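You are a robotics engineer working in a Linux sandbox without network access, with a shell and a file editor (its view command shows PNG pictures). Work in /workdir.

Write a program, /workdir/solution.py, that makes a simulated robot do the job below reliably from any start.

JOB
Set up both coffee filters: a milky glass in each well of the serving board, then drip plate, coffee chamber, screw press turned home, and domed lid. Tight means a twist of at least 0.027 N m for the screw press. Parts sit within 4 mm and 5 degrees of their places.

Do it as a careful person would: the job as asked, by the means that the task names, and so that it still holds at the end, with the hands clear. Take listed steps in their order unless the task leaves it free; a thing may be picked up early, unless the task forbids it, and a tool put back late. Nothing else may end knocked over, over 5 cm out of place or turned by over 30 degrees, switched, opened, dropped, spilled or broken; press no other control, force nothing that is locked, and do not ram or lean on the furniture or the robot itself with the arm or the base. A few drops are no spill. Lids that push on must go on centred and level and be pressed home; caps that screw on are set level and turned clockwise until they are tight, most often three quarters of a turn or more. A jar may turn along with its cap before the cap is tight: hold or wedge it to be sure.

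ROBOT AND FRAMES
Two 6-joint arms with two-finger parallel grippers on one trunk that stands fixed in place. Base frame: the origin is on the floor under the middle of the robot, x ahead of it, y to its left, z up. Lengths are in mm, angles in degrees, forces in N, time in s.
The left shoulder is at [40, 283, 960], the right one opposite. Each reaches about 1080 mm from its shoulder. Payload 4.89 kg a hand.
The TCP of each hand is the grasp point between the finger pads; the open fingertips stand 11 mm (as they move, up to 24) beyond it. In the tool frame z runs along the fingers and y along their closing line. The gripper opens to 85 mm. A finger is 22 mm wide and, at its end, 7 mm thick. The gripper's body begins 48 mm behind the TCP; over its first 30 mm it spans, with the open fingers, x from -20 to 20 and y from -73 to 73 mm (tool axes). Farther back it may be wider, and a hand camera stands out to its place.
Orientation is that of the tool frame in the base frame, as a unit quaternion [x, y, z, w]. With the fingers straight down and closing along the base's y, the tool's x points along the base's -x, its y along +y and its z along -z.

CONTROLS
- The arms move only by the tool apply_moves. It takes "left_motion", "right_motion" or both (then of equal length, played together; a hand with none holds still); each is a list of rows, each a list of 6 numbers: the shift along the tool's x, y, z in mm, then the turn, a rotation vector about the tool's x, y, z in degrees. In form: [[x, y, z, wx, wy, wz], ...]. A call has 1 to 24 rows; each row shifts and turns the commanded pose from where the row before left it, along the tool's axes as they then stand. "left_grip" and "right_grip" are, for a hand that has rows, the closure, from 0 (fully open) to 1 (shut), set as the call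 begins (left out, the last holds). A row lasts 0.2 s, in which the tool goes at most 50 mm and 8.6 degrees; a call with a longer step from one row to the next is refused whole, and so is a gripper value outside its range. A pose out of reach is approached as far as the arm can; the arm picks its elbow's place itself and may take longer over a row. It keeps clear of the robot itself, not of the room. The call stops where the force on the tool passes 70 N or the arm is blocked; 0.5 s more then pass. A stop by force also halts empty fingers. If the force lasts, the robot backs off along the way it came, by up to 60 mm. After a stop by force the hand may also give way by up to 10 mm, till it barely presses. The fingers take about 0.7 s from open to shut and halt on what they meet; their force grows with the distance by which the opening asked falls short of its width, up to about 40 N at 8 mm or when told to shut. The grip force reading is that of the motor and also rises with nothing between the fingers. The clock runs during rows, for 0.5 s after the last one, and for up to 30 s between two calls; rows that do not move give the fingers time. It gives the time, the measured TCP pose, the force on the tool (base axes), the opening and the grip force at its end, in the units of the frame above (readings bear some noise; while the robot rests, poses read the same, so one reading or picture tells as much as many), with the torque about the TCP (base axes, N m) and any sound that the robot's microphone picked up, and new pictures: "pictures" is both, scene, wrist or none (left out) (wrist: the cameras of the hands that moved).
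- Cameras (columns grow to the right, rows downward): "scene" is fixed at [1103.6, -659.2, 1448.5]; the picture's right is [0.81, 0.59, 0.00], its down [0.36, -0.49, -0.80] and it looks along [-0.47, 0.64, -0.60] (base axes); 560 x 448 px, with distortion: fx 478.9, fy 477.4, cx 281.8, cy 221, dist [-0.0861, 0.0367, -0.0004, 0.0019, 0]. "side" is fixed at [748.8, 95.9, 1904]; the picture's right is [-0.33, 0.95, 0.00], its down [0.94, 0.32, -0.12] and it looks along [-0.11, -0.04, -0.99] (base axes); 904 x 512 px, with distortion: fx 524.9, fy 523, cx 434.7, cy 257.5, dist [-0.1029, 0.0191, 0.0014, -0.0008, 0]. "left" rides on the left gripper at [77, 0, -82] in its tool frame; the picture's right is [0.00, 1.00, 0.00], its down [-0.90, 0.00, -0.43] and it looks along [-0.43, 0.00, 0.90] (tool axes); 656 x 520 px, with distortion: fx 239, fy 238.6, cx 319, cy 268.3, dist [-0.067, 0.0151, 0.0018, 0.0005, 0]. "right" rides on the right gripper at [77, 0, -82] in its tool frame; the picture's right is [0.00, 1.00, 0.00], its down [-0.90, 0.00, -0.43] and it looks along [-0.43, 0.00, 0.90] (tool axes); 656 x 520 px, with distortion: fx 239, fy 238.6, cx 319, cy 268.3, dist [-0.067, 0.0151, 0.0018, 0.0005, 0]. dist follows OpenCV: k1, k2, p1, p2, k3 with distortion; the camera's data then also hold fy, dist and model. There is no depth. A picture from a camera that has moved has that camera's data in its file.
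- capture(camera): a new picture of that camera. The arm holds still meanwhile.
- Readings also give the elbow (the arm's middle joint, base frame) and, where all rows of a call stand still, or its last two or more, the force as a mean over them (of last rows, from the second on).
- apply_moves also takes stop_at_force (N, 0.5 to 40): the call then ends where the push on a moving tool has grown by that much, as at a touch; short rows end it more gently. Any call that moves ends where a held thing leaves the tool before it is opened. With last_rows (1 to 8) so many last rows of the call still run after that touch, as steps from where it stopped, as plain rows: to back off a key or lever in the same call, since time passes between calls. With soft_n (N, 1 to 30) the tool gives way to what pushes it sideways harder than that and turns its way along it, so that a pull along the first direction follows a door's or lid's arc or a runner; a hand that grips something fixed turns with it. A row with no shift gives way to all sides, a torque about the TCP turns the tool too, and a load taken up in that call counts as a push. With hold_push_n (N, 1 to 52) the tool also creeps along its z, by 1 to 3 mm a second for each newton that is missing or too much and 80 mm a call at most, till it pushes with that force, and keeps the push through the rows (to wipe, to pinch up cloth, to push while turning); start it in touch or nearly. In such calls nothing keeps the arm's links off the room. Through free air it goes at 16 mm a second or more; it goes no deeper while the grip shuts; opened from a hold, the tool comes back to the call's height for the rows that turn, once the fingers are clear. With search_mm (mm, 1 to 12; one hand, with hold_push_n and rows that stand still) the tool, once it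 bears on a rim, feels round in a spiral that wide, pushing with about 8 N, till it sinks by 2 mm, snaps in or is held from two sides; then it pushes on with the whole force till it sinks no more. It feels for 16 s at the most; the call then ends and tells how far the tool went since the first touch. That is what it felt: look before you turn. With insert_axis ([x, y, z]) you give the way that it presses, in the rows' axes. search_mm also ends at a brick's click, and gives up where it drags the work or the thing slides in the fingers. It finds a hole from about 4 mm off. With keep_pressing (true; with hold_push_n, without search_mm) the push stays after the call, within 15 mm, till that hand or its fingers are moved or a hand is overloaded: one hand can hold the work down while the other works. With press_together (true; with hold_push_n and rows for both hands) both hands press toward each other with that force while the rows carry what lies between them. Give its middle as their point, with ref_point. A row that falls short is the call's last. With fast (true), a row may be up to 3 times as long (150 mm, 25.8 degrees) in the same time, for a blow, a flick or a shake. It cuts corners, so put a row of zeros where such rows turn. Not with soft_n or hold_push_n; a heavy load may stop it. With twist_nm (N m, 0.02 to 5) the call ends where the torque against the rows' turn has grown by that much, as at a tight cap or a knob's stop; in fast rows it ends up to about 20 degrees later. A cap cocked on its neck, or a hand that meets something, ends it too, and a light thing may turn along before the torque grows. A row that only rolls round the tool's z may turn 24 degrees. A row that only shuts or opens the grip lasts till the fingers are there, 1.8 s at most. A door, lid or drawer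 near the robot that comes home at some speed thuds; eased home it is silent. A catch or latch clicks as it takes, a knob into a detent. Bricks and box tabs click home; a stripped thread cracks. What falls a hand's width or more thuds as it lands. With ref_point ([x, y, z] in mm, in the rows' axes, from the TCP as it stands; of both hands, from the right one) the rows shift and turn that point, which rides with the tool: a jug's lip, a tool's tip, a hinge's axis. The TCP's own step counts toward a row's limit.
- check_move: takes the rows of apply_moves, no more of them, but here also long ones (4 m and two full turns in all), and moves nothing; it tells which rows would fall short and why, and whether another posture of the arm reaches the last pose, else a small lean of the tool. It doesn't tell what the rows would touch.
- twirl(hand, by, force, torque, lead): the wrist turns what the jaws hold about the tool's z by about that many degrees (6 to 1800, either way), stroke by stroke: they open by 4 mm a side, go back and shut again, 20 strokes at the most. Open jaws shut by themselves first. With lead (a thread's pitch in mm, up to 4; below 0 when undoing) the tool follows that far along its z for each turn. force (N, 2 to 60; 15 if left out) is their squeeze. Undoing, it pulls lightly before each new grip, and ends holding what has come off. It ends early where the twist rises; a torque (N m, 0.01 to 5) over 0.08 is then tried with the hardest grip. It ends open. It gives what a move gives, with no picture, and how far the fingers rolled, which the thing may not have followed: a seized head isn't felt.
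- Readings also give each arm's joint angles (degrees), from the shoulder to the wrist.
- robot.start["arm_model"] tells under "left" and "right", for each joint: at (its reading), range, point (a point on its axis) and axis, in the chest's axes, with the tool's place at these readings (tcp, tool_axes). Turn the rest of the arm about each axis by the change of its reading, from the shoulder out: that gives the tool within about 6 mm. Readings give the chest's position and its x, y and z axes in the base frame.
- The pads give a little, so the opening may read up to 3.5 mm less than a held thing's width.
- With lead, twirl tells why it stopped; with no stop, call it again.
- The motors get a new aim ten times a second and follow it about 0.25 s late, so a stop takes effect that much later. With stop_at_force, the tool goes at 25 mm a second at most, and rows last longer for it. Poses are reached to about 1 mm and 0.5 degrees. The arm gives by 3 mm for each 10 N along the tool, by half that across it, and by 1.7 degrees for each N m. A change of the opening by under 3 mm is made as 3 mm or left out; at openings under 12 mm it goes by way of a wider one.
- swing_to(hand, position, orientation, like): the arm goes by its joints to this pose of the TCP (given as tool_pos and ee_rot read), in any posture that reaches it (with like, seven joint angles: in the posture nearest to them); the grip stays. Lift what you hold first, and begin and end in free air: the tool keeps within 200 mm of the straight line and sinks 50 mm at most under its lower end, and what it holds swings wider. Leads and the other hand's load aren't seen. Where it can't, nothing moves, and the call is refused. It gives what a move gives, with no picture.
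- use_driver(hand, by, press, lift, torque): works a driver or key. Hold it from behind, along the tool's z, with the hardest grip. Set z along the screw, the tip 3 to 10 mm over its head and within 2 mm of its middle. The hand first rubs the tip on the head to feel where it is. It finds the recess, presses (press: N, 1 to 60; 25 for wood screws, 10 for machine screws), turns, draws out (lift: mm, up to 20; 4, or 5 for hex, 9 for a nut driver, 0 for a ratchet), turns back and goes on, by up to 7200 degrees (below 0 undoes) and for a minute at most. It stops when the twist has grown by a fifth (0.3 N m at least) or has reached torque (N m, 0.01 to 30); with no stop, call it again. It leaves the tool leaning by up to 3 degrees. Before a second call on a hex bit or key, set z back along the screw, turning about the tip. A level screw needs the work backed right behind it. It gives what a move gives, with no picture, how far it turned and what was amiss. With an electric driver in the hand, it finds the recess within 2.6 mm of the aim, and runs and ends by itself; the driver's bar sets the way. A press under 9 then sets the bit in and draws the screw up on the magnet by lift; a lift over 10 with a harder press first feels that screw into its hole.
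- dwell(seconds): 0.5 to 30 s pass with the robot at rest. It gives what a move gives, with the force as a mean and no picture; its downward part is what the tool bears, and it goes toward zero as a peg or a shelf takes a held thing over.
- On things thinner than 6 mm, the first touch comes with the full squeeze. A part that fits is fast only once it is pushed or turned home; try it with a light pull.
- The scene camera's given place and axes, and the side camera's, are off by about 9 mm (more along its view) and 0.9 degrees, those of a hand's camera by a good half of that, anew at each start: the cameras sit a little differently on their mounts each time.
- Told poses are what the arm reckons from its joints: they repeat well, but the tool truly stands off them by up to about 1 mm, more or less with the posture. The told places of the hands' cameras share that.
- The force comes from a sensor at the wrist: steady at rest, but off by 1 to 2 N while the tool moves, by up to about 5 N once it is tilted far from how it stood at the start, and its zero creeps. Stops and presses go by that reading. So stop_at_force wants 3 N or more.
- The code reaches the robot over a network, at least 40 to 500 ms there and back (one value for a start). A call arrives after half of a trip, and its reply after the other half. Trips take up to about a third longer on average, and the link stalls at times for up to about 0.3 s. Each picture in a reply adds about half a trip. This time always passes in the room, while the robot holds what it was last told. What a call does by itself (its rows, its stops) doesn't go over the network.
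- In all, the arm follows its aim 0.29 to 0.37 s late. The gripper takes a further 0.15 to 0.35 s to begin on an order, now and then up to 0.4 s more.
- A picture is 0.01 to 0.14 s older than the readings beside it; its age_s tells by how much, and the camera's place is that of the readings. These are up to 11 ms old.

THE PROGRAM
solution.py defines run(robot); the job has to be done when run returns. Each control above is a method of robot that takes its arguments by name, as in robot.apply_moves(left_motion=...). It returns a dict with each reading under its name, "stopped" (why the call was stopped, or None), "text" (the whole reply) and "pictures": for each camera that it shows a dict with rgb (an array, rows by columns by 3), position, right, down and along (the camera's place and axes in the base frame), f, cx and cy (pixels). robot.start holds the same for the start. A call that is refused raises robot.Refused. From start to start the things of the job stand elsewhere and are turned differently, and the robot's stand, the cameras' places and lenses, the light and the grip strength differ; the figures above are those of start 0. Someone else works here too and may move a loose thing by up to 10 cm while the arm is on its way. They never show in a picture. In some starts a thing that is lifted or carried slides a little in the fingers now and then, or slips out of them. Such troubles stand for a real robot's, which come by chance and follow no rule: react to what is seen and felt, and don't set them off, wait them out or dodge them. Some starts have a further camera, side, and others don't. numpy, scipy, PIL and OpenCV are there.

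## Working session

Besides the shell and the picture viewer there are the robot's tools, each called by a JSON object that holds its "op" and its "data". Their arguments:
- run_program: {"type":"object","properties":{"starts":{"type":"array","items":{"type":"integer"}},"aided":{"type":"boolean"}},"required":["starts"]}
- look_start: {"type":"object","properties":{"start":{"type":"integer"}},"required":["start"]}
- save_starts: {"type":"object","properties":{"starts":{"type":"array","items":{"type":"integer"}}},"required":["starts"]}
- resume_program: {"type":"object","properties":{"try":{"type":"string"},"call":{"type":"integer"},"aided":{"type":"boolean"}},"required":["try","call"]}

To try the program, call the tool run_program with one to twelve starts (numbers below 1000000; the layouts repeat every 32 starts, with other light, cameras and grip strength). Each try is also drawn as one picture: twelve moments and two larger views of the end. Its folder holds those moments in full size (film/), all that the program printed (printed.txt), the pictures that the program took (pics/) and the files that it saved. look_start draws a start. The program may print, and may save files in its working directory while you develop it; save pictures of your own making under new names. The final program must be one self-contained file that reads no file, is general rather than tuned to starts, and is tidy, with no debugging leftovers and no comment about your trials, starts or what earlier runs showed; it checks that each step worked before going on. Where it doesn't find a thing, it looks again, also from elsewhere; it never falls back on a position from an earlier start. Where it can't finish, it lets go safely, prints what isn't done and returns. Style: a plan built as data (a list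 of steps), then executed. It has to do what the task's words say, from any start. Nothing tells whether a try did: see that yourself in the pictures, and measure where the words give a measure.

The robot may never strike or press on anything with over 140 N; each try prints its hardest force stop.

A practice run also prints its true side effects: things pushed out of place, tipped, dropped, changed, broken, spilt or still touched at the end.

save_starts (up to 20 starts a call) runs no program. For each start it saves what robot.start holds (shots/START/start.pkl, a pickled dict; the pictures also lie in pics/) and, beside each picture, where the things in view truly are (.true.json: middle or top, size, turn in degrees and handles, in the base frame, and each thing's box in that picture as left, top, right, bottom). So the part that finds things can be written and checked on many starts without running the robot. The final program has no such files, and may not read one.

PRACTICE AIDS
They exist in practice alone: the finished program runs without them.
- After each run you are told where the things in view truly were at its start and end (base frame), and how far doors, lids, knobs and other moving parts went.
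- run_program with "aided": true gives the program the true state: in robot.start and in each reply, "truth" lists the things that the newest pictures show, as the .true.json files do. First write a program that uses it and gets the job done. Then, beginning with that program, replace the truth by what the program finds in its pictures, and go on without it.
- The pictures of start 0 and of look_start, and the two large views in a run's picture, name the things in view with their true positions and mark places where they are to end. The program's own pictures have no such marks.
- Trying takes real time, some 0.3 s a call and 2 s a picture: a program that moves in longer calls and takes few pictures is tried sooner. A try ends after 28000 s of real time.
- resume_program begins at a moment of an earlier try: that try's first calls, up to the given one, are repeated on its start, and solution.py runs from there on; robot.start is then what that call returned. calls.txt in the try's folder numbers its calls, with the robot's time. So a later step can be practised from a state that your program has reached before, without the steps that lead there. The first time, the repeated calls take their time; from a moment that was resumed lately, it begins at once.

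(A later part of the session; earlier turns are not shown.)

```bash
cd /workdir && wc -l src/*.py && cat mk.sh && cat src/e_job.py
```

```text
  410 src/a_core.py
  219 src/b_view.py
  342 src/c_find.py
  393 src/d_grip.py
  445 src/e_job.py
 1809 total
#!/bin/sh
cd /workdir
cat src/a_core.py src/b_view.py src/c_find.py src/d_grip.py src/e_job.py > /tmp/m.py
if [ "$1" = final ]; then cp /tmp/m.py solution.py; else cat /tmp/m.py dev/trace.py $1 > solution.py; fi
python3 -c "import ast;ast.parse(open('/workdir/solution.py').read())"


# ---------------------------------------------------------------- the steps

TRIES = 6
FALLEN = 12.0      # the tilt from which a part has to be stood up before it is taken
TALLEST = 105.0    # of the things on the counter
BOARD_GAZES = ((0, 15, 240), (90, 0, 240), (160, -30, 260), (-90, 0, 240))    # turn, lean and distance
SURVEYS = (((-430, 70), (-300, -70), (-170, 70), (170, -70), (300, 70), (430, -70)),    # along and across the board
           ((-560, 0), (-380, -170), (-120, -170), (120, -170), (380, -170), (560, 0), (380, 170), (0, 170), (-380, 170)))
NUDGES = ((0, 0), (0, 0), (0, 0), (1.5, 0), (-1.5, 0), (0, 1.5), (0, -1.5))


class Job:
    """The steps of the plan. Each checks its own result, and raises Unfinished where it cannot get there."""

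    def __init__(self, robot):
        self.robot, self.world = robot, World()
        self.arms = [Arm(robot, side, self.world) for side in ("left", "right")]
        self.shoulders = np.array([arm.base for arm in self.arms])
        self.high_up = max(arm.pose[2] for arm in self.arms)
        self.board = self.hold = None
        self.views, self.spots = [], []

    def nearest_arm(self, place):
        return min(self.arms, key=lambda arm: np.linalg.norm((arm.base - place)[:2]))

    def park(self, arm):
        goal = np.array([arm.base[0] + 370, 0.9 * arm.base[1], self.high_up, 0, 0])
        if np.linalg.norm(arm.pose[:3] - goal[:3]) > 10:
            arm.travel(goal)

    def make_way(self, arm):
        for other in self.arms:
            if other is not arm:
                self.park(other)
        return arm

    # ---- the board and the parts

    def overviews(self):
        """Views of the whole workplace: those of the start, then new ones with the hands elsewhere."""
        fixed = {name: picture for name, picture in self.robot.start["pictures"].items() if name in ("scene", "side")}
        yield [View(picture, np.zeros(6)) for picture in fixed.values()]
        for arm, ahead, aside in itertools.product(self.arms, (450, 700), (0.9, 0.3)):
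            view = self.make_way(arm).look_from(np.array([ahead, aside * arm.base[1], self.high_up, 0, 10]))
            yield [view] + [View(self.robot.capture(camera=name)["pictures"][name], np.zeros(6)) for name in fixed]

    def take_board(self, board):
        """Notes the board. Until the parts are found, all the counter counts as covered with tall things."""
        self.board, self.world.top = board, board[2]
        self.world.stacks = [{WELL: Part(WELL, well)} for well in wells_of(board)]
        self.world.clutter = np.array([[*board[:2], 3000, board[2] + TALLEST]])

    def find_board(self):
        for views in self.overviews():
            for guess in board_guesses(views, self.shoulders)[:2]:
                target = np.r_[guess[:2], max(guess[2], self.high_up - 400)]
                view = self.make_way(self.nearest_arm(target)).look_at(target, 0, 15, 360)
                for closer in board_guesses([view] + views, self.shoulders)[:2]:
                    board, support = fit_board([view], closer)
                    if support > 0.4:
                        return self.take_board(board)
        raise Unfinished("it does not show in any picture")

    def survey(self, arm, spots):
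        """Views of those of some spots, given along and across the board, that lie on an arm's side."""
        along = np.subtract(*self.world.wells()[::-1]) / WELL_SPACING
        targets = [self.board[:3] + a * along + b * np.cross(UP, along) for a, b in spots]
        targets = [np.r_[max(x, arm.base[0] + 240), y, z] for x, y, z in targets]
        targets = [target for target in targets if self.nearest_arm(target) is arm]
        self.spots += targets
        leans = [np.clip((np.linalg.norm(arm.base - target) - 800) / 6, 0, 20) for target in targets]
        return [self.make_way(arm).look_at(target, 0, lean, 310) for target, lean in zip(targets, leans)]

    def calibrate_cameras(self):
        """Each hand views the board from all sides, which tells how its camera truly sits."""
        boards = []
        for arm in sorted(self.arms, key=lambda arm: np.linalg.norm((arm.base - self.board[:3])[:2])):
            views = []
            for further in (0, 50):
                views += [self.make_way(arm).look_at(self.board[:3], turn + further / 2, lean, distance + further)
                          for turn, lean, distance in BOARD_GAZES]
                guess = [*board_guesses(views, self.shoulders), self.board][0]
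                views += [] if further else self.survey(arm, SURVEYS[0])
                arm.camera_error[:] = 0
                board, support = fit_board(views, self.board if further else guess, arm.camera_error)
                if support > 0.7:
                    break
            else:
                raise Unfinished(f"the board does not show clearly to the {arm.side} camera")
            arm.wells = wells_of(board)
            self.views += views
            boards.append(board)
        self.take_board(np.r_[np.mean(boards, axis=0)[:3], boards[0][3]])

    def on_counter(self, views, low, high):
        """The parts that stand on the counter within a rectangle."""
        return [part for part in find_parts(views, low, high, self.world.top)
                if np.min(np.linalg.norm(self.world.wells() - part.foot, axis=1)) > 45]

    def take_stock(self):
        for spots in ((), *SURVEYS[1:]):
            self.views += [view for arm in self.arms for view in self.survey(arm, spots)]
            low, high = np.min(self.spots, axis=0)[:2] - 170, np.max(self.spots, axis=0)[:2] + 170
            parts = self.on_counter(self.views, low, high)
            missing = [kind.name for kind in KINDS if sum(part.kind is kind for part in parts) < 2]
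            if not missing:
                break
        else:
            raise Unfinished("fewer than two show of: " + ", ".join(missing))
        self.world.loose = [part for kind in KINDS for part in [p for p in parts if p.kind is kind][:2]]
        self.world.places = [part.foot for part in self.world.loose]
        self.world.clutter = np.reshape([part.bounds() for part in parts if part not in self.world.loose], (-1, 4))
        rims = find_rims(self.views, low - 70, high + 70, self.world.top, self.world.obstacles())
        self.world.clutter = np.vstack([self.world.clutter, rims])
        self.views.clear()

    def notice(self, views, middle, reach):
        """Notes where the loose parts near a place stand now, and returns those that show."""
        found, seen = self.on_counter(views, middle[:2] - reach, middle[:2] + reach), []
        pairs = [(new, old) for new in found for old in self.world.loose if new.kind is old.kind]
        for new, old in sorted(pairs, key=lambda pair: gap_between(*pair)):
            moved = np.linalg.norm(new.foot - old.foot)
            if new in found and old not in seen and moved < reach:
                old.foot = new.foot if moved > 10 else old.foot
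                found.remove(new)
                seen.append(old)
        return seen

    def candidates(self, part):
        """Looks ever farther around a part's last place. Yields poses that it may have, and how well each shows."""
        kind, last = part.kind, np.r_[part.middle()[:2], self.world.top]
        seats = [Part(kind, stack[GOES_ON[kind]].foot + kind.rise * UP) for stack in self.world.stacks
                 if np.linalg.norm(stack[WELL].foot - last) < 150]
        for middle in (last, *last + ring(220, 0, 6)[0]):
            arm = self.make_way(self.nearest_arm(middle))
            views = [arm.look_at(np.r_[max(spot[0], arm.base[0] + 240), spot[1:]], 0, 10, 300)
                     for spot in middle + ring(70, 0, 4)[0]]
            self.notice(views, middle, 170)
            guesses = itertools.chain([part], seats, fallen_guesses(views, self.world, part, middle, 150))
            for guess in find_fallen(views, self.world, part, guesses):
                arm = self.make_way(self.nearest_arm(guess.foot))
                found, support = fit_any_way([arm.look_at(guess.middle(), turn, 10, 220) for turn in (-35, 35)], guess)
                if could_rest(found, self.world, part):
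                    yield found, support

    def search(self, part):
        """Finds a part that is not where it was; it may have fallen over."""
        found, best = None, 0.5
        for candidate, support in self.candidates(part):
            if support > best:
                found, best = candidate, support
            if best > 0.65:
                break
        if found is None:
            raise Unfinished(f"the {part.kind.name} is not to be found")
        if part.kind is CHAMBER:
            arm = self.make_way(self.nearest_arm(found.foot))
            along = (found.bearing() - arm.heading(found.foot) + 90) % 180 - 90 if found.tilt() > FALLEN else 0
            found = open_end_up(arm.look_at(found.middle(), along, 30 * np.hypot(*found.up[:2]), 220), found)
        level = found.tilt() < 4 and abs(found.foot[2] - self.world.top) < 4
        part.foot, part.up = (np.r_[found.middle()[:2], self.world.top], UP) if level else (found.foot, found.up)

    def stand_up(self, part, shunned):
        """Takes a fallen part by its body, turns it and lets it down on a free spot; then looks how it stands."""
        way = best_turnover(self.arms, part, shunned)
        arm, opening = self.make_way(way.arm), body_opening(way.width)
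        shunned.append(way.take)
        arm.look_from(raised(way.take, TURNOVER_LIFT), opening=opening)
        arm.glide([way.take], 5, stop_at_force=4)
        if arm.pose[2] - way.take[2] < 5 and abs(arm.grip(0) - way.width) < 7:
            self.world.loose.remove(part)
            arm.load = way.load
            if not arm.travel(raised(way.put, TURNOVER_LIFT), rise=TURNOVER_LIFT):
                arm.glide([raised(way.put, 25)], 12)
            arm.glide([raised(arm.pose, way.put[2] - 5 - arm.pose[2])], 3, stop_at_force=4)
            part.foot, part.up = np.r_[arm.pose[:2], self.world.top], UP
            self.world.loose.append(part)
            arm.load = NO_LOAD
        arm.grip(opening)
        self.withdraw(arm, TURNOVER_LIFT)
        self.search(part)

    # ---- taking a part

    def choose_part(self, kind, well):
        """Of the loose parts of a kind, the one whose way to this well leaves the best way for the other."""
        def cost(part, stack):
            return best_grip(self.arms, part, stack).cost + 0.03 * np.linalg.norm(part.foot - stack[WELL].foot)

        stacks = [self.world.stacks[well], self.world.stacks[1 - well]]
        orders = itertools.permutations(part for part in self.world.loose if part.kind is kind)
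        return min(orders, key=lambda order: sum(map(cost, order, stacks)))[0]

    @staticmethod
    def still_there(part, view, reach=6.0):
        """Whether a view shows a part near its place; if so, that is measured anew."""
        foot = find_again([view], part.kind, part.foot, reach)
        if foot is not None:
            part.foot = foot
        return foot is not None

    def locate(self, part, view, reach=6.0):
        """The same for a part that is to be taken: off the counter it may stand askew."""
        askew = find_askew(view, part) if part.foot[2] > self.world.top + 3 else None
        if askew:
            part.foot, part.up = askew
        return bool(askew) or self.still_there(part, view, reach)

    def reach_for(self, grip, wary):
        """Brings the open fingers round a part, looking at it on the way. Tells whether they got there.

        The fingers hide much of it at last, so only a wary hand turns back when it does not show between them.
        """
        arm, part, kind = self.make_way(grip.arm), grip.part, grip.part.kind
        hover, planned = hover_height(self.world, part), grip.pose()
        view = arm.look_from(raised(planned, hover), opening=kind.opening)
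        seen = self.notice([view], part.foot, 150) if part.foot[2] < self.world.top + 3 else []
        if not self.locate(part, view, 11) and part not in seen:
            self.search(part)
            return False
        room = arm.clearance(grip.pose()[None], kind.opening, self.world.around(part))
        if np.linalg.norm(grip.pose() - planned) > 6 or room < 1 or part.tilt() > FALLEN:
            return False
        arm.glide([raised(grip.pose(), kind.height - kind.floor + 14)], look=True)
        if self.locate(part, arm.settled_view()):
            pose, between = grip.pose(), replace(part)
            if not arm.glide([raised(pose, kind.height - kind.floor + 10), pose], 5, stop_at_force=4, look=True):
                if (self.locate(between, arm.view()) or not wary) and np.linalg.norm(between.foot - part.foot) < 3:
                    return True
        arm.glide([arm.within_reach(raised(arm.pose, grip.pose()[2] + hover - arm.pose[2]))], 20)
        return False

    def pick(self, part, stack):
        shunned, yaws = [], []
        for attempt in range(TRIES):
            while part.tilt() > FALLEN:
                if len(shunned) == TRIES:
                    raise Unfinished("it has fallen over and does not stay upright")
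                self.stand_up(part, shunned)
            grip = best_grip(self.arms, part, stack, yaws)
            yaws.append(grip.yaw)
            if grip.cost >= HOPELESS:
                raise Unfinished("no hand has the reach and the room to carry it there")
            if self.reach_for(grip, wary=attempt % 2 == 0):
                if abs(grip.arm.grip(0, look=True) - part.kind.width) < 4:
                    self.hold = Hold(grip, grip.arm.settled_view())
                    self.world.loose.remove(part)
                    return
                grip.arm.grip(part.kind.opening)
        raise Unfinished("the fingers do not get hold of it")

    # ---- setting it down

    def setting_pose(self, stack):
        hold = self.hold
        poses, costs = setting_poses(hold.arm, hold.part, stack, hold.offset, hold.lean)
        return poses[np.argmin(costs + 0.05 * abs(poses[:, 3] - hold.arm.pose[3]))]

    def sight_seat(self, stack):
        """Carries the load to beside its seat, and measures what it is to be set on."""
        hold, under = self.hold, stack[GOES_ON[self.hold.kind]]
        poses = sighting_poses(hold.arm, self.setting_pose(stack), under, hold.kind)
        for pose, reach in zip(poses, (6, 6, 20, 40)):
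            pose[4] = hold.lean
            rise = max(0, self.world.top + BOARD_HEIGHT + 10 - hold.foot()[2])
            view = hold.arm.look_from(pose, rise=rise)
            if hold.follow(view):
                view.cover(hold.arm.load)
                if self.still_there(under, view, reach):
                    return
        raise Mishap(f"it does not show in the fingers, or the {under.kind.name} is not where it was")

    def lower(self, seat, yaw, wary):
        """Lowers the load until it bears, and tells whether that is in its seat."""
        hold, arm, kind = self.hold, self.hold.arm, self.hold.kind
        above = lambda height: hand_at(seat + height * UP, hold.offset, yaw, hold.lean)
        if hold.support(arm.look_from(above(kind.lip + 12))) < STILL_SEATED and wary:
            return False
        arm.glide([above(kind.lip + 8), above(kind.lip + 4)], 8)
        arm.glide([above(-8)], 2.5, stop_at_force=4)
        hold.make_sure()
        if hold.foot()[2] - seat[2] > kind.lip / 2 + 0.5:
            return False
        if kind in (PRESS, LID):
            arm.glide([above(-14)], 2.5, stop_at_force=12)
        return True

    def put(self, stack):
        kind = self.hold.kind
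        for attempt, nudge in enumerate(NUDGES):
            self.sight_seat(stack)
            seat = stack[GOES_ON[kind]].foot + [*nudge, kind.rise]
            if self.lower(seat, self.setting_pose(stack)[3], wary=attempt % 2 == 0):
                self.hold.part.foot, self.hold.part.up = np.r_[self.hold.foot()[:2], seat[2]], UP
                stack[kind] = self.hold.part
                return
        raise Mishap("it does not go into its seat")

    def release(self):
        """Opens, draws the fingers up past the part, and returns a view of it."""
        arm, kind = self.hold.arm, self.hold.kind
        self.hold, arm.load = None, NO_LOAD
        arm.grip(release_opening(kind))
        return self.withdraw(arm, kind.height - kind.floor + 15)

    @staticmethod
    def withdraw(arm, height):
        clear = raised(arm.pose, height)
        arm.glide(arm.within_reach(np.linspace(arm.pose, clear, 5)), 20)
        arm.glide([arm.within_reach(raised(clear, 15))], 20, opening=FULL_OPENING, look=True)
        return arm.settled_view()

    def sits_well(self, stack, kind, view, leeway):
        """Whether a part shows level and in its place."""
        part, under = stack[kind], stack[GOES_ON[kind]]
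        if kind is PRESS:
            return self.still_there(under, view) and press_height(view, under.foot) < PRESS.rise + 5
        if not self.still_there(part, view):
            return False
        axes = fit_part([view], CONTOURS[kind], part.foot, freedoms=NEARLY_LEVEL)[1]
        return axes[2, 2] > np.cos(np.radians(leeway + 1)) and np.linalg.norm((part.foot - under.foot)[:2]) < leeway

    def put_aside(self):
        """Sets the load down on a free spot of the counter, if it is still in the fingers, and lets go."""
        hold, arm, part = self.hold, self.hold.arm, self.hold.part
        if hold.gripped():
            conditions = 40, release_opening(hold.kind), self.world.obstacles()
            rated = [rated_poses(arm, spot, hold.offset, hold.lean, *conditions)
                     for spot in free_spots(self.world, part) or [part.foot]]
            poses, costs = (np.concatenate(column) for column in zip(*rated))
            pose = poses[np.argmin(costs + 0.05 * np.linalg.norm(poses - arm.pose, axis=1))]
            arm.travel(raised(pose, 35), rise=10)
            if hold.gripped():
                arm.glide([raised(arm.pose, pose[2] - 8 - arm.pose[2])], 2.5, stop_at_force=4)
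        part.foot, part.up = np.r_[hold.foot()[:2], self.world.top], UP
        self.world.loose.append(part)
        self.release()

    def carry_to(self, stack, part):
        for attempt in range(TRIES):
            if part.kind in stack:
                self.world.loose.append(stack.pop(part.kind))
            self.pick(part, stack)
            try:
                self.put(stack)
            except Mishap as mishap:
                reason = str(mishap)
                self.put_aside()
                self.search(part)
                continue
            if self.sits_well(stack, part.kind, self.release(), min(3 + 0.5 * attempt, 4)):
                return
            reason = "it does not stay in its seat"
        raise Unfinished(reason)

    def set_part(self, kind, well):
        self.carry_to(self.world.stacks[well], self.choose_part(kind, well))

    # ---- the screw press

    def turn_home(self, well):
        stack = self.world.stacks[well]
        chamber, knob = stack[CHAMBER], Knob(self.arms, stack)
        view = self.make_way(knob.arm).look_from(knob.pose(knob.middle, 50), opening=FULL_OPENING)
        home = False
        for push in (12, 12, 15):
            if not self.still_there(chamber, view):
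                raise Unfinished("the chamber is not where it was")
            if home and np.linalg.norm(knob.off_centre()) < 2.5:
                break
            knob.approach()
            tight = home or knob.turn_until_tight(push)
            knob.centre()
            view = self.withdraw(knob.arm, 35)
            low = self.still_there(chamber, view) and press_height(view, chamber.foot) < HOME_RISE + 2.5
            home = tight and (low or knob.turned > 5 * 360)
        if not home:
            raise Unfinished("it does not come tight")
        stack[PRESS].foot = chamber.foot + HOME_RISE * UP

    # ---- the end

    def lid_sits(self, stack):
        lid = stack[LID]
        arm = self.make_way(self.nearest_arm(lid.foot))
        return any(self.sits_well(stack, LID, arm.look_at(lid.foot, turn, 10, 190), 4)
                   and np.linalg.norm(lid.foot - arm.well_below(lid.foot)) < 5 for turn in (0, 40, -40))

    def inspect(self):
        """Looks at the finished filters once more, and sets again a lid that has shifted."""
        for _ in range(3):
            amiss = [stack for stack in self.world.stacks if not self.lid_sits(stack)]
            if not amiss:
                return
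            for stack in amiss:
                self.carry_to(stack, stack[LID])
        raise Unfinished("a lid does not stay in its place")

    def clear_hands(self):
        """Sets down whatever is still held, and takes both hands away."""
        if self.hold:
            self.put_aside()
        for arm in self.arms:
            if arm.read("grip_width") < PRESS.width + 5:
                arm.grip(PRESS.width + 10)
            self.park(arm)


# ---------------------------------------------------------------- the plan

@dataclass(frozen=True)
class Step:
    title: str
    action: object
    arguments: tuple = ()


def make_plan():
    plan = [Step("find the serving board", Job.find_board),
            Step("calibrate the hand cameras", Job.calibrate_cameras),
            Step("find the parts", Job.take_stock)]
    for kind, well in itertools.product(KINDS, (0, 1)):
        plan.append(Step(f"set the {kind.name} of filter {well + 1}", Job.set_part, (kind, well)))
        if kind is PRESS:
            plan.append(Step(f"turn the {kind.name} of filter {well + 1} home", Job.turn_home, (well,)))
    return plan + [Step("inspect both filters", Job.inspect)]


def run(robot):
    job, plan = Job(robot), make_plan()
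    for number, step in enumerate(plan):
        try:
            step.action(job, *step.arguments)
        except (Unfinished, robot.Refused) as reason:
            print(f"Could not {step.title}: {reason}.")
            print("Not done: " + "; ".join(left.title for left in plan[number:]) + ".")
            break
    else:
        print("Both filters are set up.")
    try:
        job.clear_hands()
    except robot.Refused as reason:
        print(f"Could not take the hands away: {reason}.")
```

```bash
cd /workdir && cat src/a_core.py && cat dev/x_reset.py
```

```text
"""Sets up two drip coffee filters on a serving board.

Lengths are in mm, angles in degrees, forces in N. A hand's pose is the array
[x, y, z, yaw, lean]: the TCP, the turn about the vertical, and the lean about the closing line.
"""
import functools
import itertools
from dataclasses import dataclass, field, replace

import cv2
import numpy as np
from scipy.ndimage import label, maximum_filter
from scipy.optimize import least_squares
from scipy.spatial import Delaunay
from scipy.spatial.transform import Rotation

UP = np.array([0.0, 0.0, 1.0])
FULL_OPENING = 85.0
NO_LOAD = np.zeros((0, 4))
SAG = np.array([0, 0, 8, 0])    # the room left under a load, which may slide down in the fingers


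class Unfinished(Exception):
    """A step cannot be completed."""


class Mishap(Unfinished):
    """A carried part cannot be set in its place from the grip that it is in."""


# ---------------------------------------------------------------- the things

@dataclass(frozen=True)
class Kind:
    """A round part. Heights count from its foot."""
    name: str
    radius: float
    height: float
    width: float = 0      # between the pads when it is held
    opening: float = 0    # of the jaws on the way to it
    hold: float = 0       # height of the grip
    bite: float = 0       # length of pad below the grip
    floor: float = 0      # the fingertips stay above this height
    max_lean: float = 0
    rise: float = 0       # its foot above the foot of what it is set on
    lip: float = 0        # how far above its seat it stands when it rests on the rim around that
    max_tilt: float = 0   # at which it may come to rest after a fall, short of upside down


BOARD_LENGTH, BOARD_WIDTH, BOARD_HEIGHT, WELL_SPACING = 210.0, 94.0, 17.0, 116.0
WELL = Kind("well", 28.5, BOARD_HEIGHT)
GLASS = Kind("milky glass", 31, 85, 61, 85, 82, 24, 40, 50, 8.0, 9, 100)
PLATE = Kind("drip plate", 39.5, 19, 78, 85, 13, 8, 4.5, 45, 79.0, 6, 50)
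CHAMBER = Kind("coffee chamber", 30, 60, 60.5, 85, 49, 13, 28, 55, 8.0, 11, 105)
PRESS = Kind("screw press", 25, 47, 16, 40, 40, 10, 27, 30, 26.5, 34, 125)
LID = Kind("domed lid", 34, 37, 16.5, 40, 31, 5, 26, 30, 54.0, 6, 145)
KINDS = (GLASS, PLATE, CHAMBER, PRESS, LID)
GOES_ON = {GLASS: WELL, PLATE: GLASS, CHAMBER: PLATE, PRESS: CHAMBER, LID: CHAMBER}
HOME_RISE = 22.0    # the foot of a press that is turned home, above that of its chamber


@dataclass(eq=False)
class Part:
    kind: Kind
    foot: np.ndarray
    up: np.ndarray = field(default_factory=UP.copy)

    def middle(self):
        return self.foot + self.kind.height / 2 * self.up

    def tilt(self):
        return np.degrees(np.arctan2(np.hypot(*self.up[:2]), self.up[2]))

    def bearing(self):
        return np.degrees(np.arctan2(self.up[1], self.up[0]))

    def bounds(self):
        """The upright cylinder around it: x, y, radius and top."""
        (x, y, z), half, sideways = self.middle(), self.kind.height / 2, np.hypot(*self.up[:2])
        return x, y, self.kind.radius + half * sideways, z + half * abs(self.up[2]) + self.kind.radius * sideways

    def upright_foot(self):
        """The foot that it would have if it were set upright about the place of its grip."""
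        return self.foot + self.kind.hold * (self.up - UP)


@dataclass
class World:
    """What is known of the counter and of what stands on it."""
    top: float = 0.0
    loose: list = field(default_factory=list)
    stacks: list = field(default_factory=list)    # for each well, its parts by kind
    clutter: np.ndarray = field(default_factory=lambda: np.zeros((0, 4)))
    places: list = field(default_factory=list)    # where the parts stood at first

    def wells(self):
        return np.array([stack[WELL].foot for stack in self.stacks])

    def parts(self, without=()):
        stacked = [stack[kind] for stack in self.stacks for kind in KINDS if kind in stack]
        return [part for part in self.loose + stacked if part not in without]

    def things(self, without=()):
        """What stands on counter and board, as upright cylinders: rows of x, y, radius and top."""
        return np.vstack([np.reshape([part.bounds() for part in self.parts(without)], (-1, 4)), self.clutter])

    def board(self):
        """The board, as such cylinders."""
        if not self.stacks:
            return np.zeros((0, 4))
        first, second = self.wells()
        along = (second - first) / np.linalg.norm(second - first)
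        discs = [(a, 23.5, 26) for a in np.linspace(0, 81.5, 4)] + [(97, 39, 10)]
        centres = {(a * forth, b * left, radius) for a, b, radius in discs for forth in (-1, 1) for left in (-1, 1)}
        return np.array([[*((first + second) / 2 + a * along + b * np.cross(UP, along))[:2], radius,
                          self.top + BOARD_HEIGHT] for a, b, radius in centres])

    def obstacles(self, without=()):
        return np.vstack([self.things(without), self.board()])

    def around(self, part):
        """The obstacles to a hand that takes a part: all but the part and the stack that it stands on."""
        beneath = [stack for stack in self.stacks if np.linalg.norm((stack[WELL].foot - part.foot)[:2]) < 15]
        return self.obstacles([part] + [other for stack in beneath for other in stack.values()])


def room_around(places, obstacles):
    """How far some places are, in plan, from the nearest obstacle."""
    return np.min(np.linalg.norm(places[..., None, :2] - obstacles[:, :2], axis=-1) - obstacles[:, 2], -1, initial=1e3)


# ---------------------------------------------------------------- the hand's shape

def wrap(angle):
    return (angle + 180.0) % 360.0 - 180.0


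def tool_axes(pose):
    """The tool's axes as columns, for one pose or for an array of them."""
    yaw, lean = np.radians(pose[..., 3]), np.radians(pose[..., 4])
    ahead = np.stack([np.cos(yaw), np.sin(yaw), 0 * yaw], -1)
    cos, sin = np.cos(lean)[..., None], np.sin(lean)[..., None]
    return np.stack([-cos * ahead - sin * UP, np.cross(UP, ahead), sin * ahead - cos * UP], -1)


def raised(pose, height):
    return pose + np.array([0, 0, height, 0, 0])


def fingertip(opening):
    """How far the fingertips stand beyond the TCP; the fingers swing on links 57 mm long."""
    return np.sqrt(57.15 ** 2 - (opening / 2 - 5.7) ** 2) - 32.7


def hand_balls(opening):
    """The hand as balls in the tool frame: rows of x, y, z and radius."""
    half, tip = opening / 2, fingertip(opening)
    finger = [(7, half + 4, tip - 4, 4), (5, half + 7, tip - 13, 7), (5, half + 7, tip - 27, 7),
              (8, half + 19, tip - 47, 12), (8, half / 2 + 38, tip - 68, 12), (8, 56, tip - 92, 12)]
    balls = [(sx * x, sy * y, z, r) for x, y, z, r in finger for sx in (-1, 1) for sy in (-1, 1)]
    balls += [(0, 0, -75, 27), (0, 0, -120, 42), (0, 0, -165, 42), (0, 0, -210, 48),
              (-42, 0, -98, 24), (55, 0, -110, 14), (84, 0, -98, 23)]
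    return np.array(balls, float)


def grip_offset(kind, lean):
    """The TCP of a hand at yaw 0 that holds a part, seen from the part's foot."""
    axes = tool_axes(np.array([0, 0, 0, 0, lean], float))
    on_pad = np.array([5 * np.sin(np.radians(lean)) * (kind.bite < 12), 0, fingertip(kind.width) - kind.bite])
    offset = kind.hold * UP - axes @ on_pad
    lowest = offset[2] + min(axes[2] @ [x, 0, fingertip(kind.width)] for x in (-11, 11))
    return offset + max(0.0, kind.floor - lowest) * UP


def load_balls(kind, offset, lean):
    """A held part as balls in the tool frame."""
    centres = np.vstack([ring(radius, height, count)[0] for height in np.linspace(10, kind.height - 9, 5)
                         for radius, count in ((kind.radius - 9, 12), (kind.radius / 2 - 7, 4))])
    return np.c_[(centres - offset) @ tool_axes(np.array([0, 0, 0, 0, lean], float)), np.full(len(centres), 10)]


def hand_at(foot, offset, yaw, lean):
    """The poses that put a part's foot at a place; the arguments may be arrays."""
    yaw, lean = np.broadcast_arrays(np.asarray(yaw, float), lean)
    cos, sin = np.cos(np.radians(yaw)), np.sin(np.radians(yaw))
    x, y, z = np.moveaxis(offset, -1, 0)
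    return np.stack([foot[0] + cos * x - sin * y, foot[1] + sin * x + cos * y, foot[2] + z + 0 * yaw, yaw, lean], -1)


# ---------------------------------------------------------------- an arm

class Arm:
    """One arm: its reach, its moves and its camera."""

    def __init__(self, robot, side, world):
        self.robot, self.side, self.world = robot, side, world
        self.reply = robot.start
        model = robot.start["arm_model"][side]
        points, axes = np.array(model["point"]), np.array(model["axis"])
        link = lambda a, b: np.linalg.norm(np.cross(points[b] - points[a], axes[1]))
        neck = (points[6] - points[5]) @ axes[5]
        self.base = points[0] + robot.start["chest position"]
        self.span = link(1, 3) + link(3, 4)
        self.sideways = (points[5] - points[0]) @ axes[1]
        self.neck = abs(neck)
        self.length = np.linalg.norm(model["tcp"] - points[5] - neck * axes[5])
        self.roll_limit = model["range"][6][1] - 8
        self.sightings = []
        self.camera_place = self.camera_axes = self.reading_error = self.aim = self.wells = None
        self.camera_error = np.zeros(6)
        self.load = NO_LOAD
        self.settled_view()

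    def read(self, name):
        return self.reply[f"{self.side}_{name}"]

    def told_frame(self):
        return np.array(self.read("tool_pos"), float), Rotation.from_quat(self.read("ee_rot")).as_matrix()

    def take_reading(self):
        """Takes the measured pose as the one that the next rows start from."""
        place, axes = self.told_frame()
        self.aim = place - self.reading_error, axes

    @property
    def pose(self):
        place, axes = self.aim
        yaw = np.degrees(np.arctan2(-axes[0, 1], axes[1, 1]))
        pose = np.array([*place, yaw, np.degrees(np.arctan2(-axes[2, 0], -axes[2, 2]))])
        return self.unwound(pose)

    def well_below(self, place):
        """The point on the nearest well's axis, as this arm sees it, that is level with a place."""
        return np.r_[min(self.wells, key=lambda well: np.linalg.norm(well - place))[:2], place[2]]

    def heading(self, place):
        away = place[..., :2] - self.base[:2]
        distance = np.linalg.norm(away, axis=-1)
        return np.degrees(np.arctan2(away[..., 1], away[..., 0]) - np.arcsin(self.sideways / distance))

    def unwound(self, pose):
        """The same pose, with the yaw that the wrist gets to without passing its stop."""
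        pose = np.array(pose, float)
        heading = self.heading(pose)
        pose[..., 3] = heading + wrap(pose[..., 3] - heading)
        return pose

    def wrist(self, pose):
        """The two corners of the wrist, the arm's spare length, and the roll of the last joint."""
        axes = tool_axes(pose)
        outer = pose[..., :3] - self.length * axes[..., 2]
        heading = np.radians(self.heading(outer))
        across = np.stack([-np.sin(heading), np.cos(heading), 0 * heading], -1)
        ahead = np.cross(axes[..., 2], across)
        ahead /= np.linalg.norm(ahead, axis=-1, keepdims=True)
        inner = outer - self.neck * ahead - self.sideways * across
        spare = self.span - np.linalg.norm(inner - self.base, axis=-1)
        roll = np.arctan2(-np.sum(axes[..., 1] * ahead, -1), np.sum(axes[..., 1] * np.cross(ahead, axes[..., 2]), -1))
        return outer, inner, spare, np.degrees(roll)

    def spare(self, pose):
        """The arm's spare length at a pose; below zero it is out of reach."""
        _, _, spare, roll = self.wrist(pose)
        return np.where(abs(roll) > self.roll_limit, -1000.0, spare)

    def within_reach(self, pose, spare=2.0):
        """The pose, drawn toward the shoulder as far as it is out of reach."""
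        pose = np.array(pose, float)
        for _ in range(4):
            inward = self.base[:2] - pose[..., :2]
            short = np.maximum(0, spare - self.wrist(pose)[2])[..., None]
            pose[..., :2] += 1.05 * short * inward / np.linalg.norm(inward, axis=-1, keepdims=True)
        return pose

    def balls(self, poses, opening, load):
        """Centres and radii of the balls that enclose wrist, hand and load at each pose."""
        shape = np.vstack([hand_balls(opening), load])
        centres = poses[:, None, :3] + np.einsum("nij,bj->nbi", tool_axes(poses), shape[:, :3])
        outer, inner, _, _ = self.wrist(poses)
        joints = np.stack([outer, (outer + inner) / 2, inner, 0.85 * inner + 0.15 * self.base], 1)
        return np.concatenate([centres, joints], 1), np.r_[shape[:, 3], 62, 70, 62, 50]

    def clearance(self, poses, opening, obstacles, load=NO_LOAD):
        """The gap between the hand and the nearest obstacle at each pose."""
        centres, radii = self.balls(poses, opening, load)
        gap = np.min((centres[..., 2] - radii - self.world.top)[:, radii > 10], axis=1)
        for x, y, radius, top in obstacles:
            aside = np.hypot(centres[..., 0] - x, centres[..., 1] - y) - radius
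            above = centres[..., 2] - top
            distance = np.hypot(np.maximum(aside, 0), np.maximum(above, 0)) + np.minimum(np.maximum(aside, above), 0)
            gap = np.minimum(gap, np.min(distance - radii, axis=1))
        return gap

    def overhead(self, poses, opening, margin=14.0):
        """The poses, each raised until hand and load pass over all that is known."""
        poses = self.within_reach(poses)
        centres, radii = self.balls(poses, opening, np.vstack([self.load, self.load + SAG]))
        lift = np.zeros(len(poses))
        for x, y, radius, top in self.world.obstacles():
            over = np.hypot(centres[..., 0] - x, centres[..., 1] - y) < radius + radii + margin
            lift = np.maximum(lift, np.max(over * (top + margin + radii - centres[..., 2]), axis=1))
        poses[:, 2] += lift
        return poses

    def route(self, start, goal, opening):
        """Poses from start to goal, straight in plan and as high as the obstacles ask. A load is kept low."""
        start, goal = self.unwound(start), self.unwound(goal)
        count = int(max(np.linalg.norm((goal - start)[:2]) / 8, np.max(abs(goal - start)[3:]) / 4)) + 2
        poses = np.linspace(start, goal, count)
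        if len(self.load):
            poses[:, 2] = np.minimum(poses[:, 2], start[2])
        poses = self.overhead(poses, opening)
        heights = maximum_filter(poses[:, 2], 3)
        poses[:, 2] = np.minimum(np.maximum.accumulate(heights), np.maximum.accumulate(heights[::-1])[::-1])
        return self.within_reach(np.vstack([np.linspace(start, poses[0], 5), poses, np.linspace(poses[-1], goal, 5)]))

    def call(self, rows, opening=None, look=False, **options):
        """Plays rows; returns why the call was stopped, or None."""
        if opening is not None:
            options[f"{self.side}_grip"] = float(np.clip(1 - opening / FULL_OPENING, 0, 1))
        if look:
            options["pictures"] = "wrist"
        self.reply = self.robot.apply_moves(**{f"{self.side}_motion": rows}, **options)
        return self.reply["stopped"]

    def follow(self, poses, look=False, **options):
        """Moves through poses, one row each; returns why the move was stopped, or None."""
        frames = [(pose[:3].copy(), tool_axes(pose)) for pose in poses]
        frames += frames[-1:] * (2 if look else 0)
        while frames:
            batch, frames, rows = frames[:24], frames[24:], []
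            for place, axes in batch:
                turn = Rotation.from_matrix(self.aim[1].T @ axes).as_rotvec(degrees=True)
                rows.append(np.r_[self.aim[1].T @ (place - self.aim[0]), turn].tolist())
                self.aim = place, axes
            stopped = self.call(rows, look=look and not frames, **options)
            astray = np.linalg.norm(self.told_frame()[0] - self.aim[0]) > 8
            if stopped or (astray and abs(self.read("contact_force")[2]) < 4):
                self.take_reading()
            if stopped:
                return stopped
        return None

    def glide(self, path, pace=40.0, **options):
        """Moves along a path at up to pace mm a row, slower at its ends and corners."""
        path = np.vstack([self.pose, path])
        steps = np.diff(path, axis=0)
        rows = np.maximum(np.linalg.norm(steps[:, :3], axis=1) / pace, np.linalg.norm(steps[:, 3:], axis=1) / 7.5)
        if pace > 15:
            rows = np.maximum(rows, abs(steps[:, 2]) / 25)
        clock = np.r_[0, np.cumsum(rows + 1e-9)]
        ticks = np.linspace(0, clock[-1], int(np.ceil(clock[-1] + 1e-6)) + 1)
        if pace > 15 and clock[-1] > 1:
            ticks = np.r_[0, ticks[1] / 3, ticks[1:-1], clock[-1] - ticks[1] / 3, clock[-1]]
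        poses = np.stack([np.interp(ticks[1:], clock, column) for column in path.T], -1)
        return self.follow(poses, **options)

    def travel(self, goal, opening=None, rise=0.0, **options):
        """Rises, and goes to a pose over everything that stands in the way."""
        path = self.route(raised(self.pose, rise), goal, max(self.read("grip_width"), opening or 0))
        return self.glide(path, 30.0 if len(self.load) else 45.0, opening=opening, **options)

    def grip(self, opening, look=False):
        self.call([[0.0] * 6], opening=opening, look=look)
        return self.read("grip_width")

    def view(self):
        """The hand camera's picture from the last call, or else a new one."""
        picture = (self.reply.get("pictures") or {}).get(self.side)
        if picture is None:
            picture = self.robot.capture(camera=self.side)["pictures"][self.side]
        view = View(picture, self.camera_error)
        self.learn_mount(view)
        axes = view.told_axes @ self.camera_axes.T
        view.hand = view.told_place - axes @ self.camera_place, axes
        view.cover(hand_balls(self.read("grip_width")))
        return view

    def learn_mount(self, view):
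        """Fits the camera's told place on the hand, and the readings' offset from it, to all views so far."""
        place, axes = self.told_frame()
        self.sightings.append((np.c_[axes, -np.eye(3)], view.told_place - place, axes.T @ view.told_axes))
        slopes, offsets, turns = zip(*self.sightings)
        solution = np.linalg.lstsq(np.vstack([*slopes, 0.2 * np.eye(6)[3:]]), np.r_[np.ravel(offsets), 0, 0, 0], None)
        self.camera_place, self.reading_error = np.split(solution[0], 2)
        self.camera_axes = orthonormal(np.mean(turns, axis=0))

    def settled_view(self):
        """A view in free air, where the camera's place tells the hand's pose better than the readings do."""
        view = self.view()
        self.aim = view.hand
        return view

    def look_from(self, pose, **options):
        stopped = self.travel(pose, look=True, **options)
        if stopped:
            raise (Mishap if len(self.load) else Unfinished)(f"the {self.side} arm was stopped: {stopped}")
        return self.settled_view()

    def look_at(self, target, turn, lean, distance):
        """A view of a point, along a line that passes the fingers."""
        pose = np.array([0, 0, 0, self.heading(target) + turn, lean], float)
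        pose[:3] = target - tool_axes(pose) @ (self.camera_place + distance * np.array([-0.2, 0, 0.98]))
        return self.look_from(self.overhead(self.within_reach(pose[None], 12), FULL_OPENING)[0], opening=FULL_OPENING)


def orthonormal(matrix):
    left, _, right = np.linalg.svd(matrix)
    return left @ right


_once=set(); _sw=Job.sits_well; _ls=Job.lid_sits
def _s(j,stack,kind,view,leeway):
    ok=_sw(j,stack,kind,view,leeway)
    if stack is j.world.stacks[1] and kind not in _once:
        _once.add(kind); R.say('PRACTICE reset',kind.name,loud=True); return False
    return ok
def _l(j,stack):
    ok=_ls(j,stack)
    if stack is j.world.stacks[0] and 'lid' not in _once:
        _once.add('lid'); R.say('PRACTICE inspect',loud=True); return False
    return ok
Job.sits_well=_s; Job.lid_sits=_l
```

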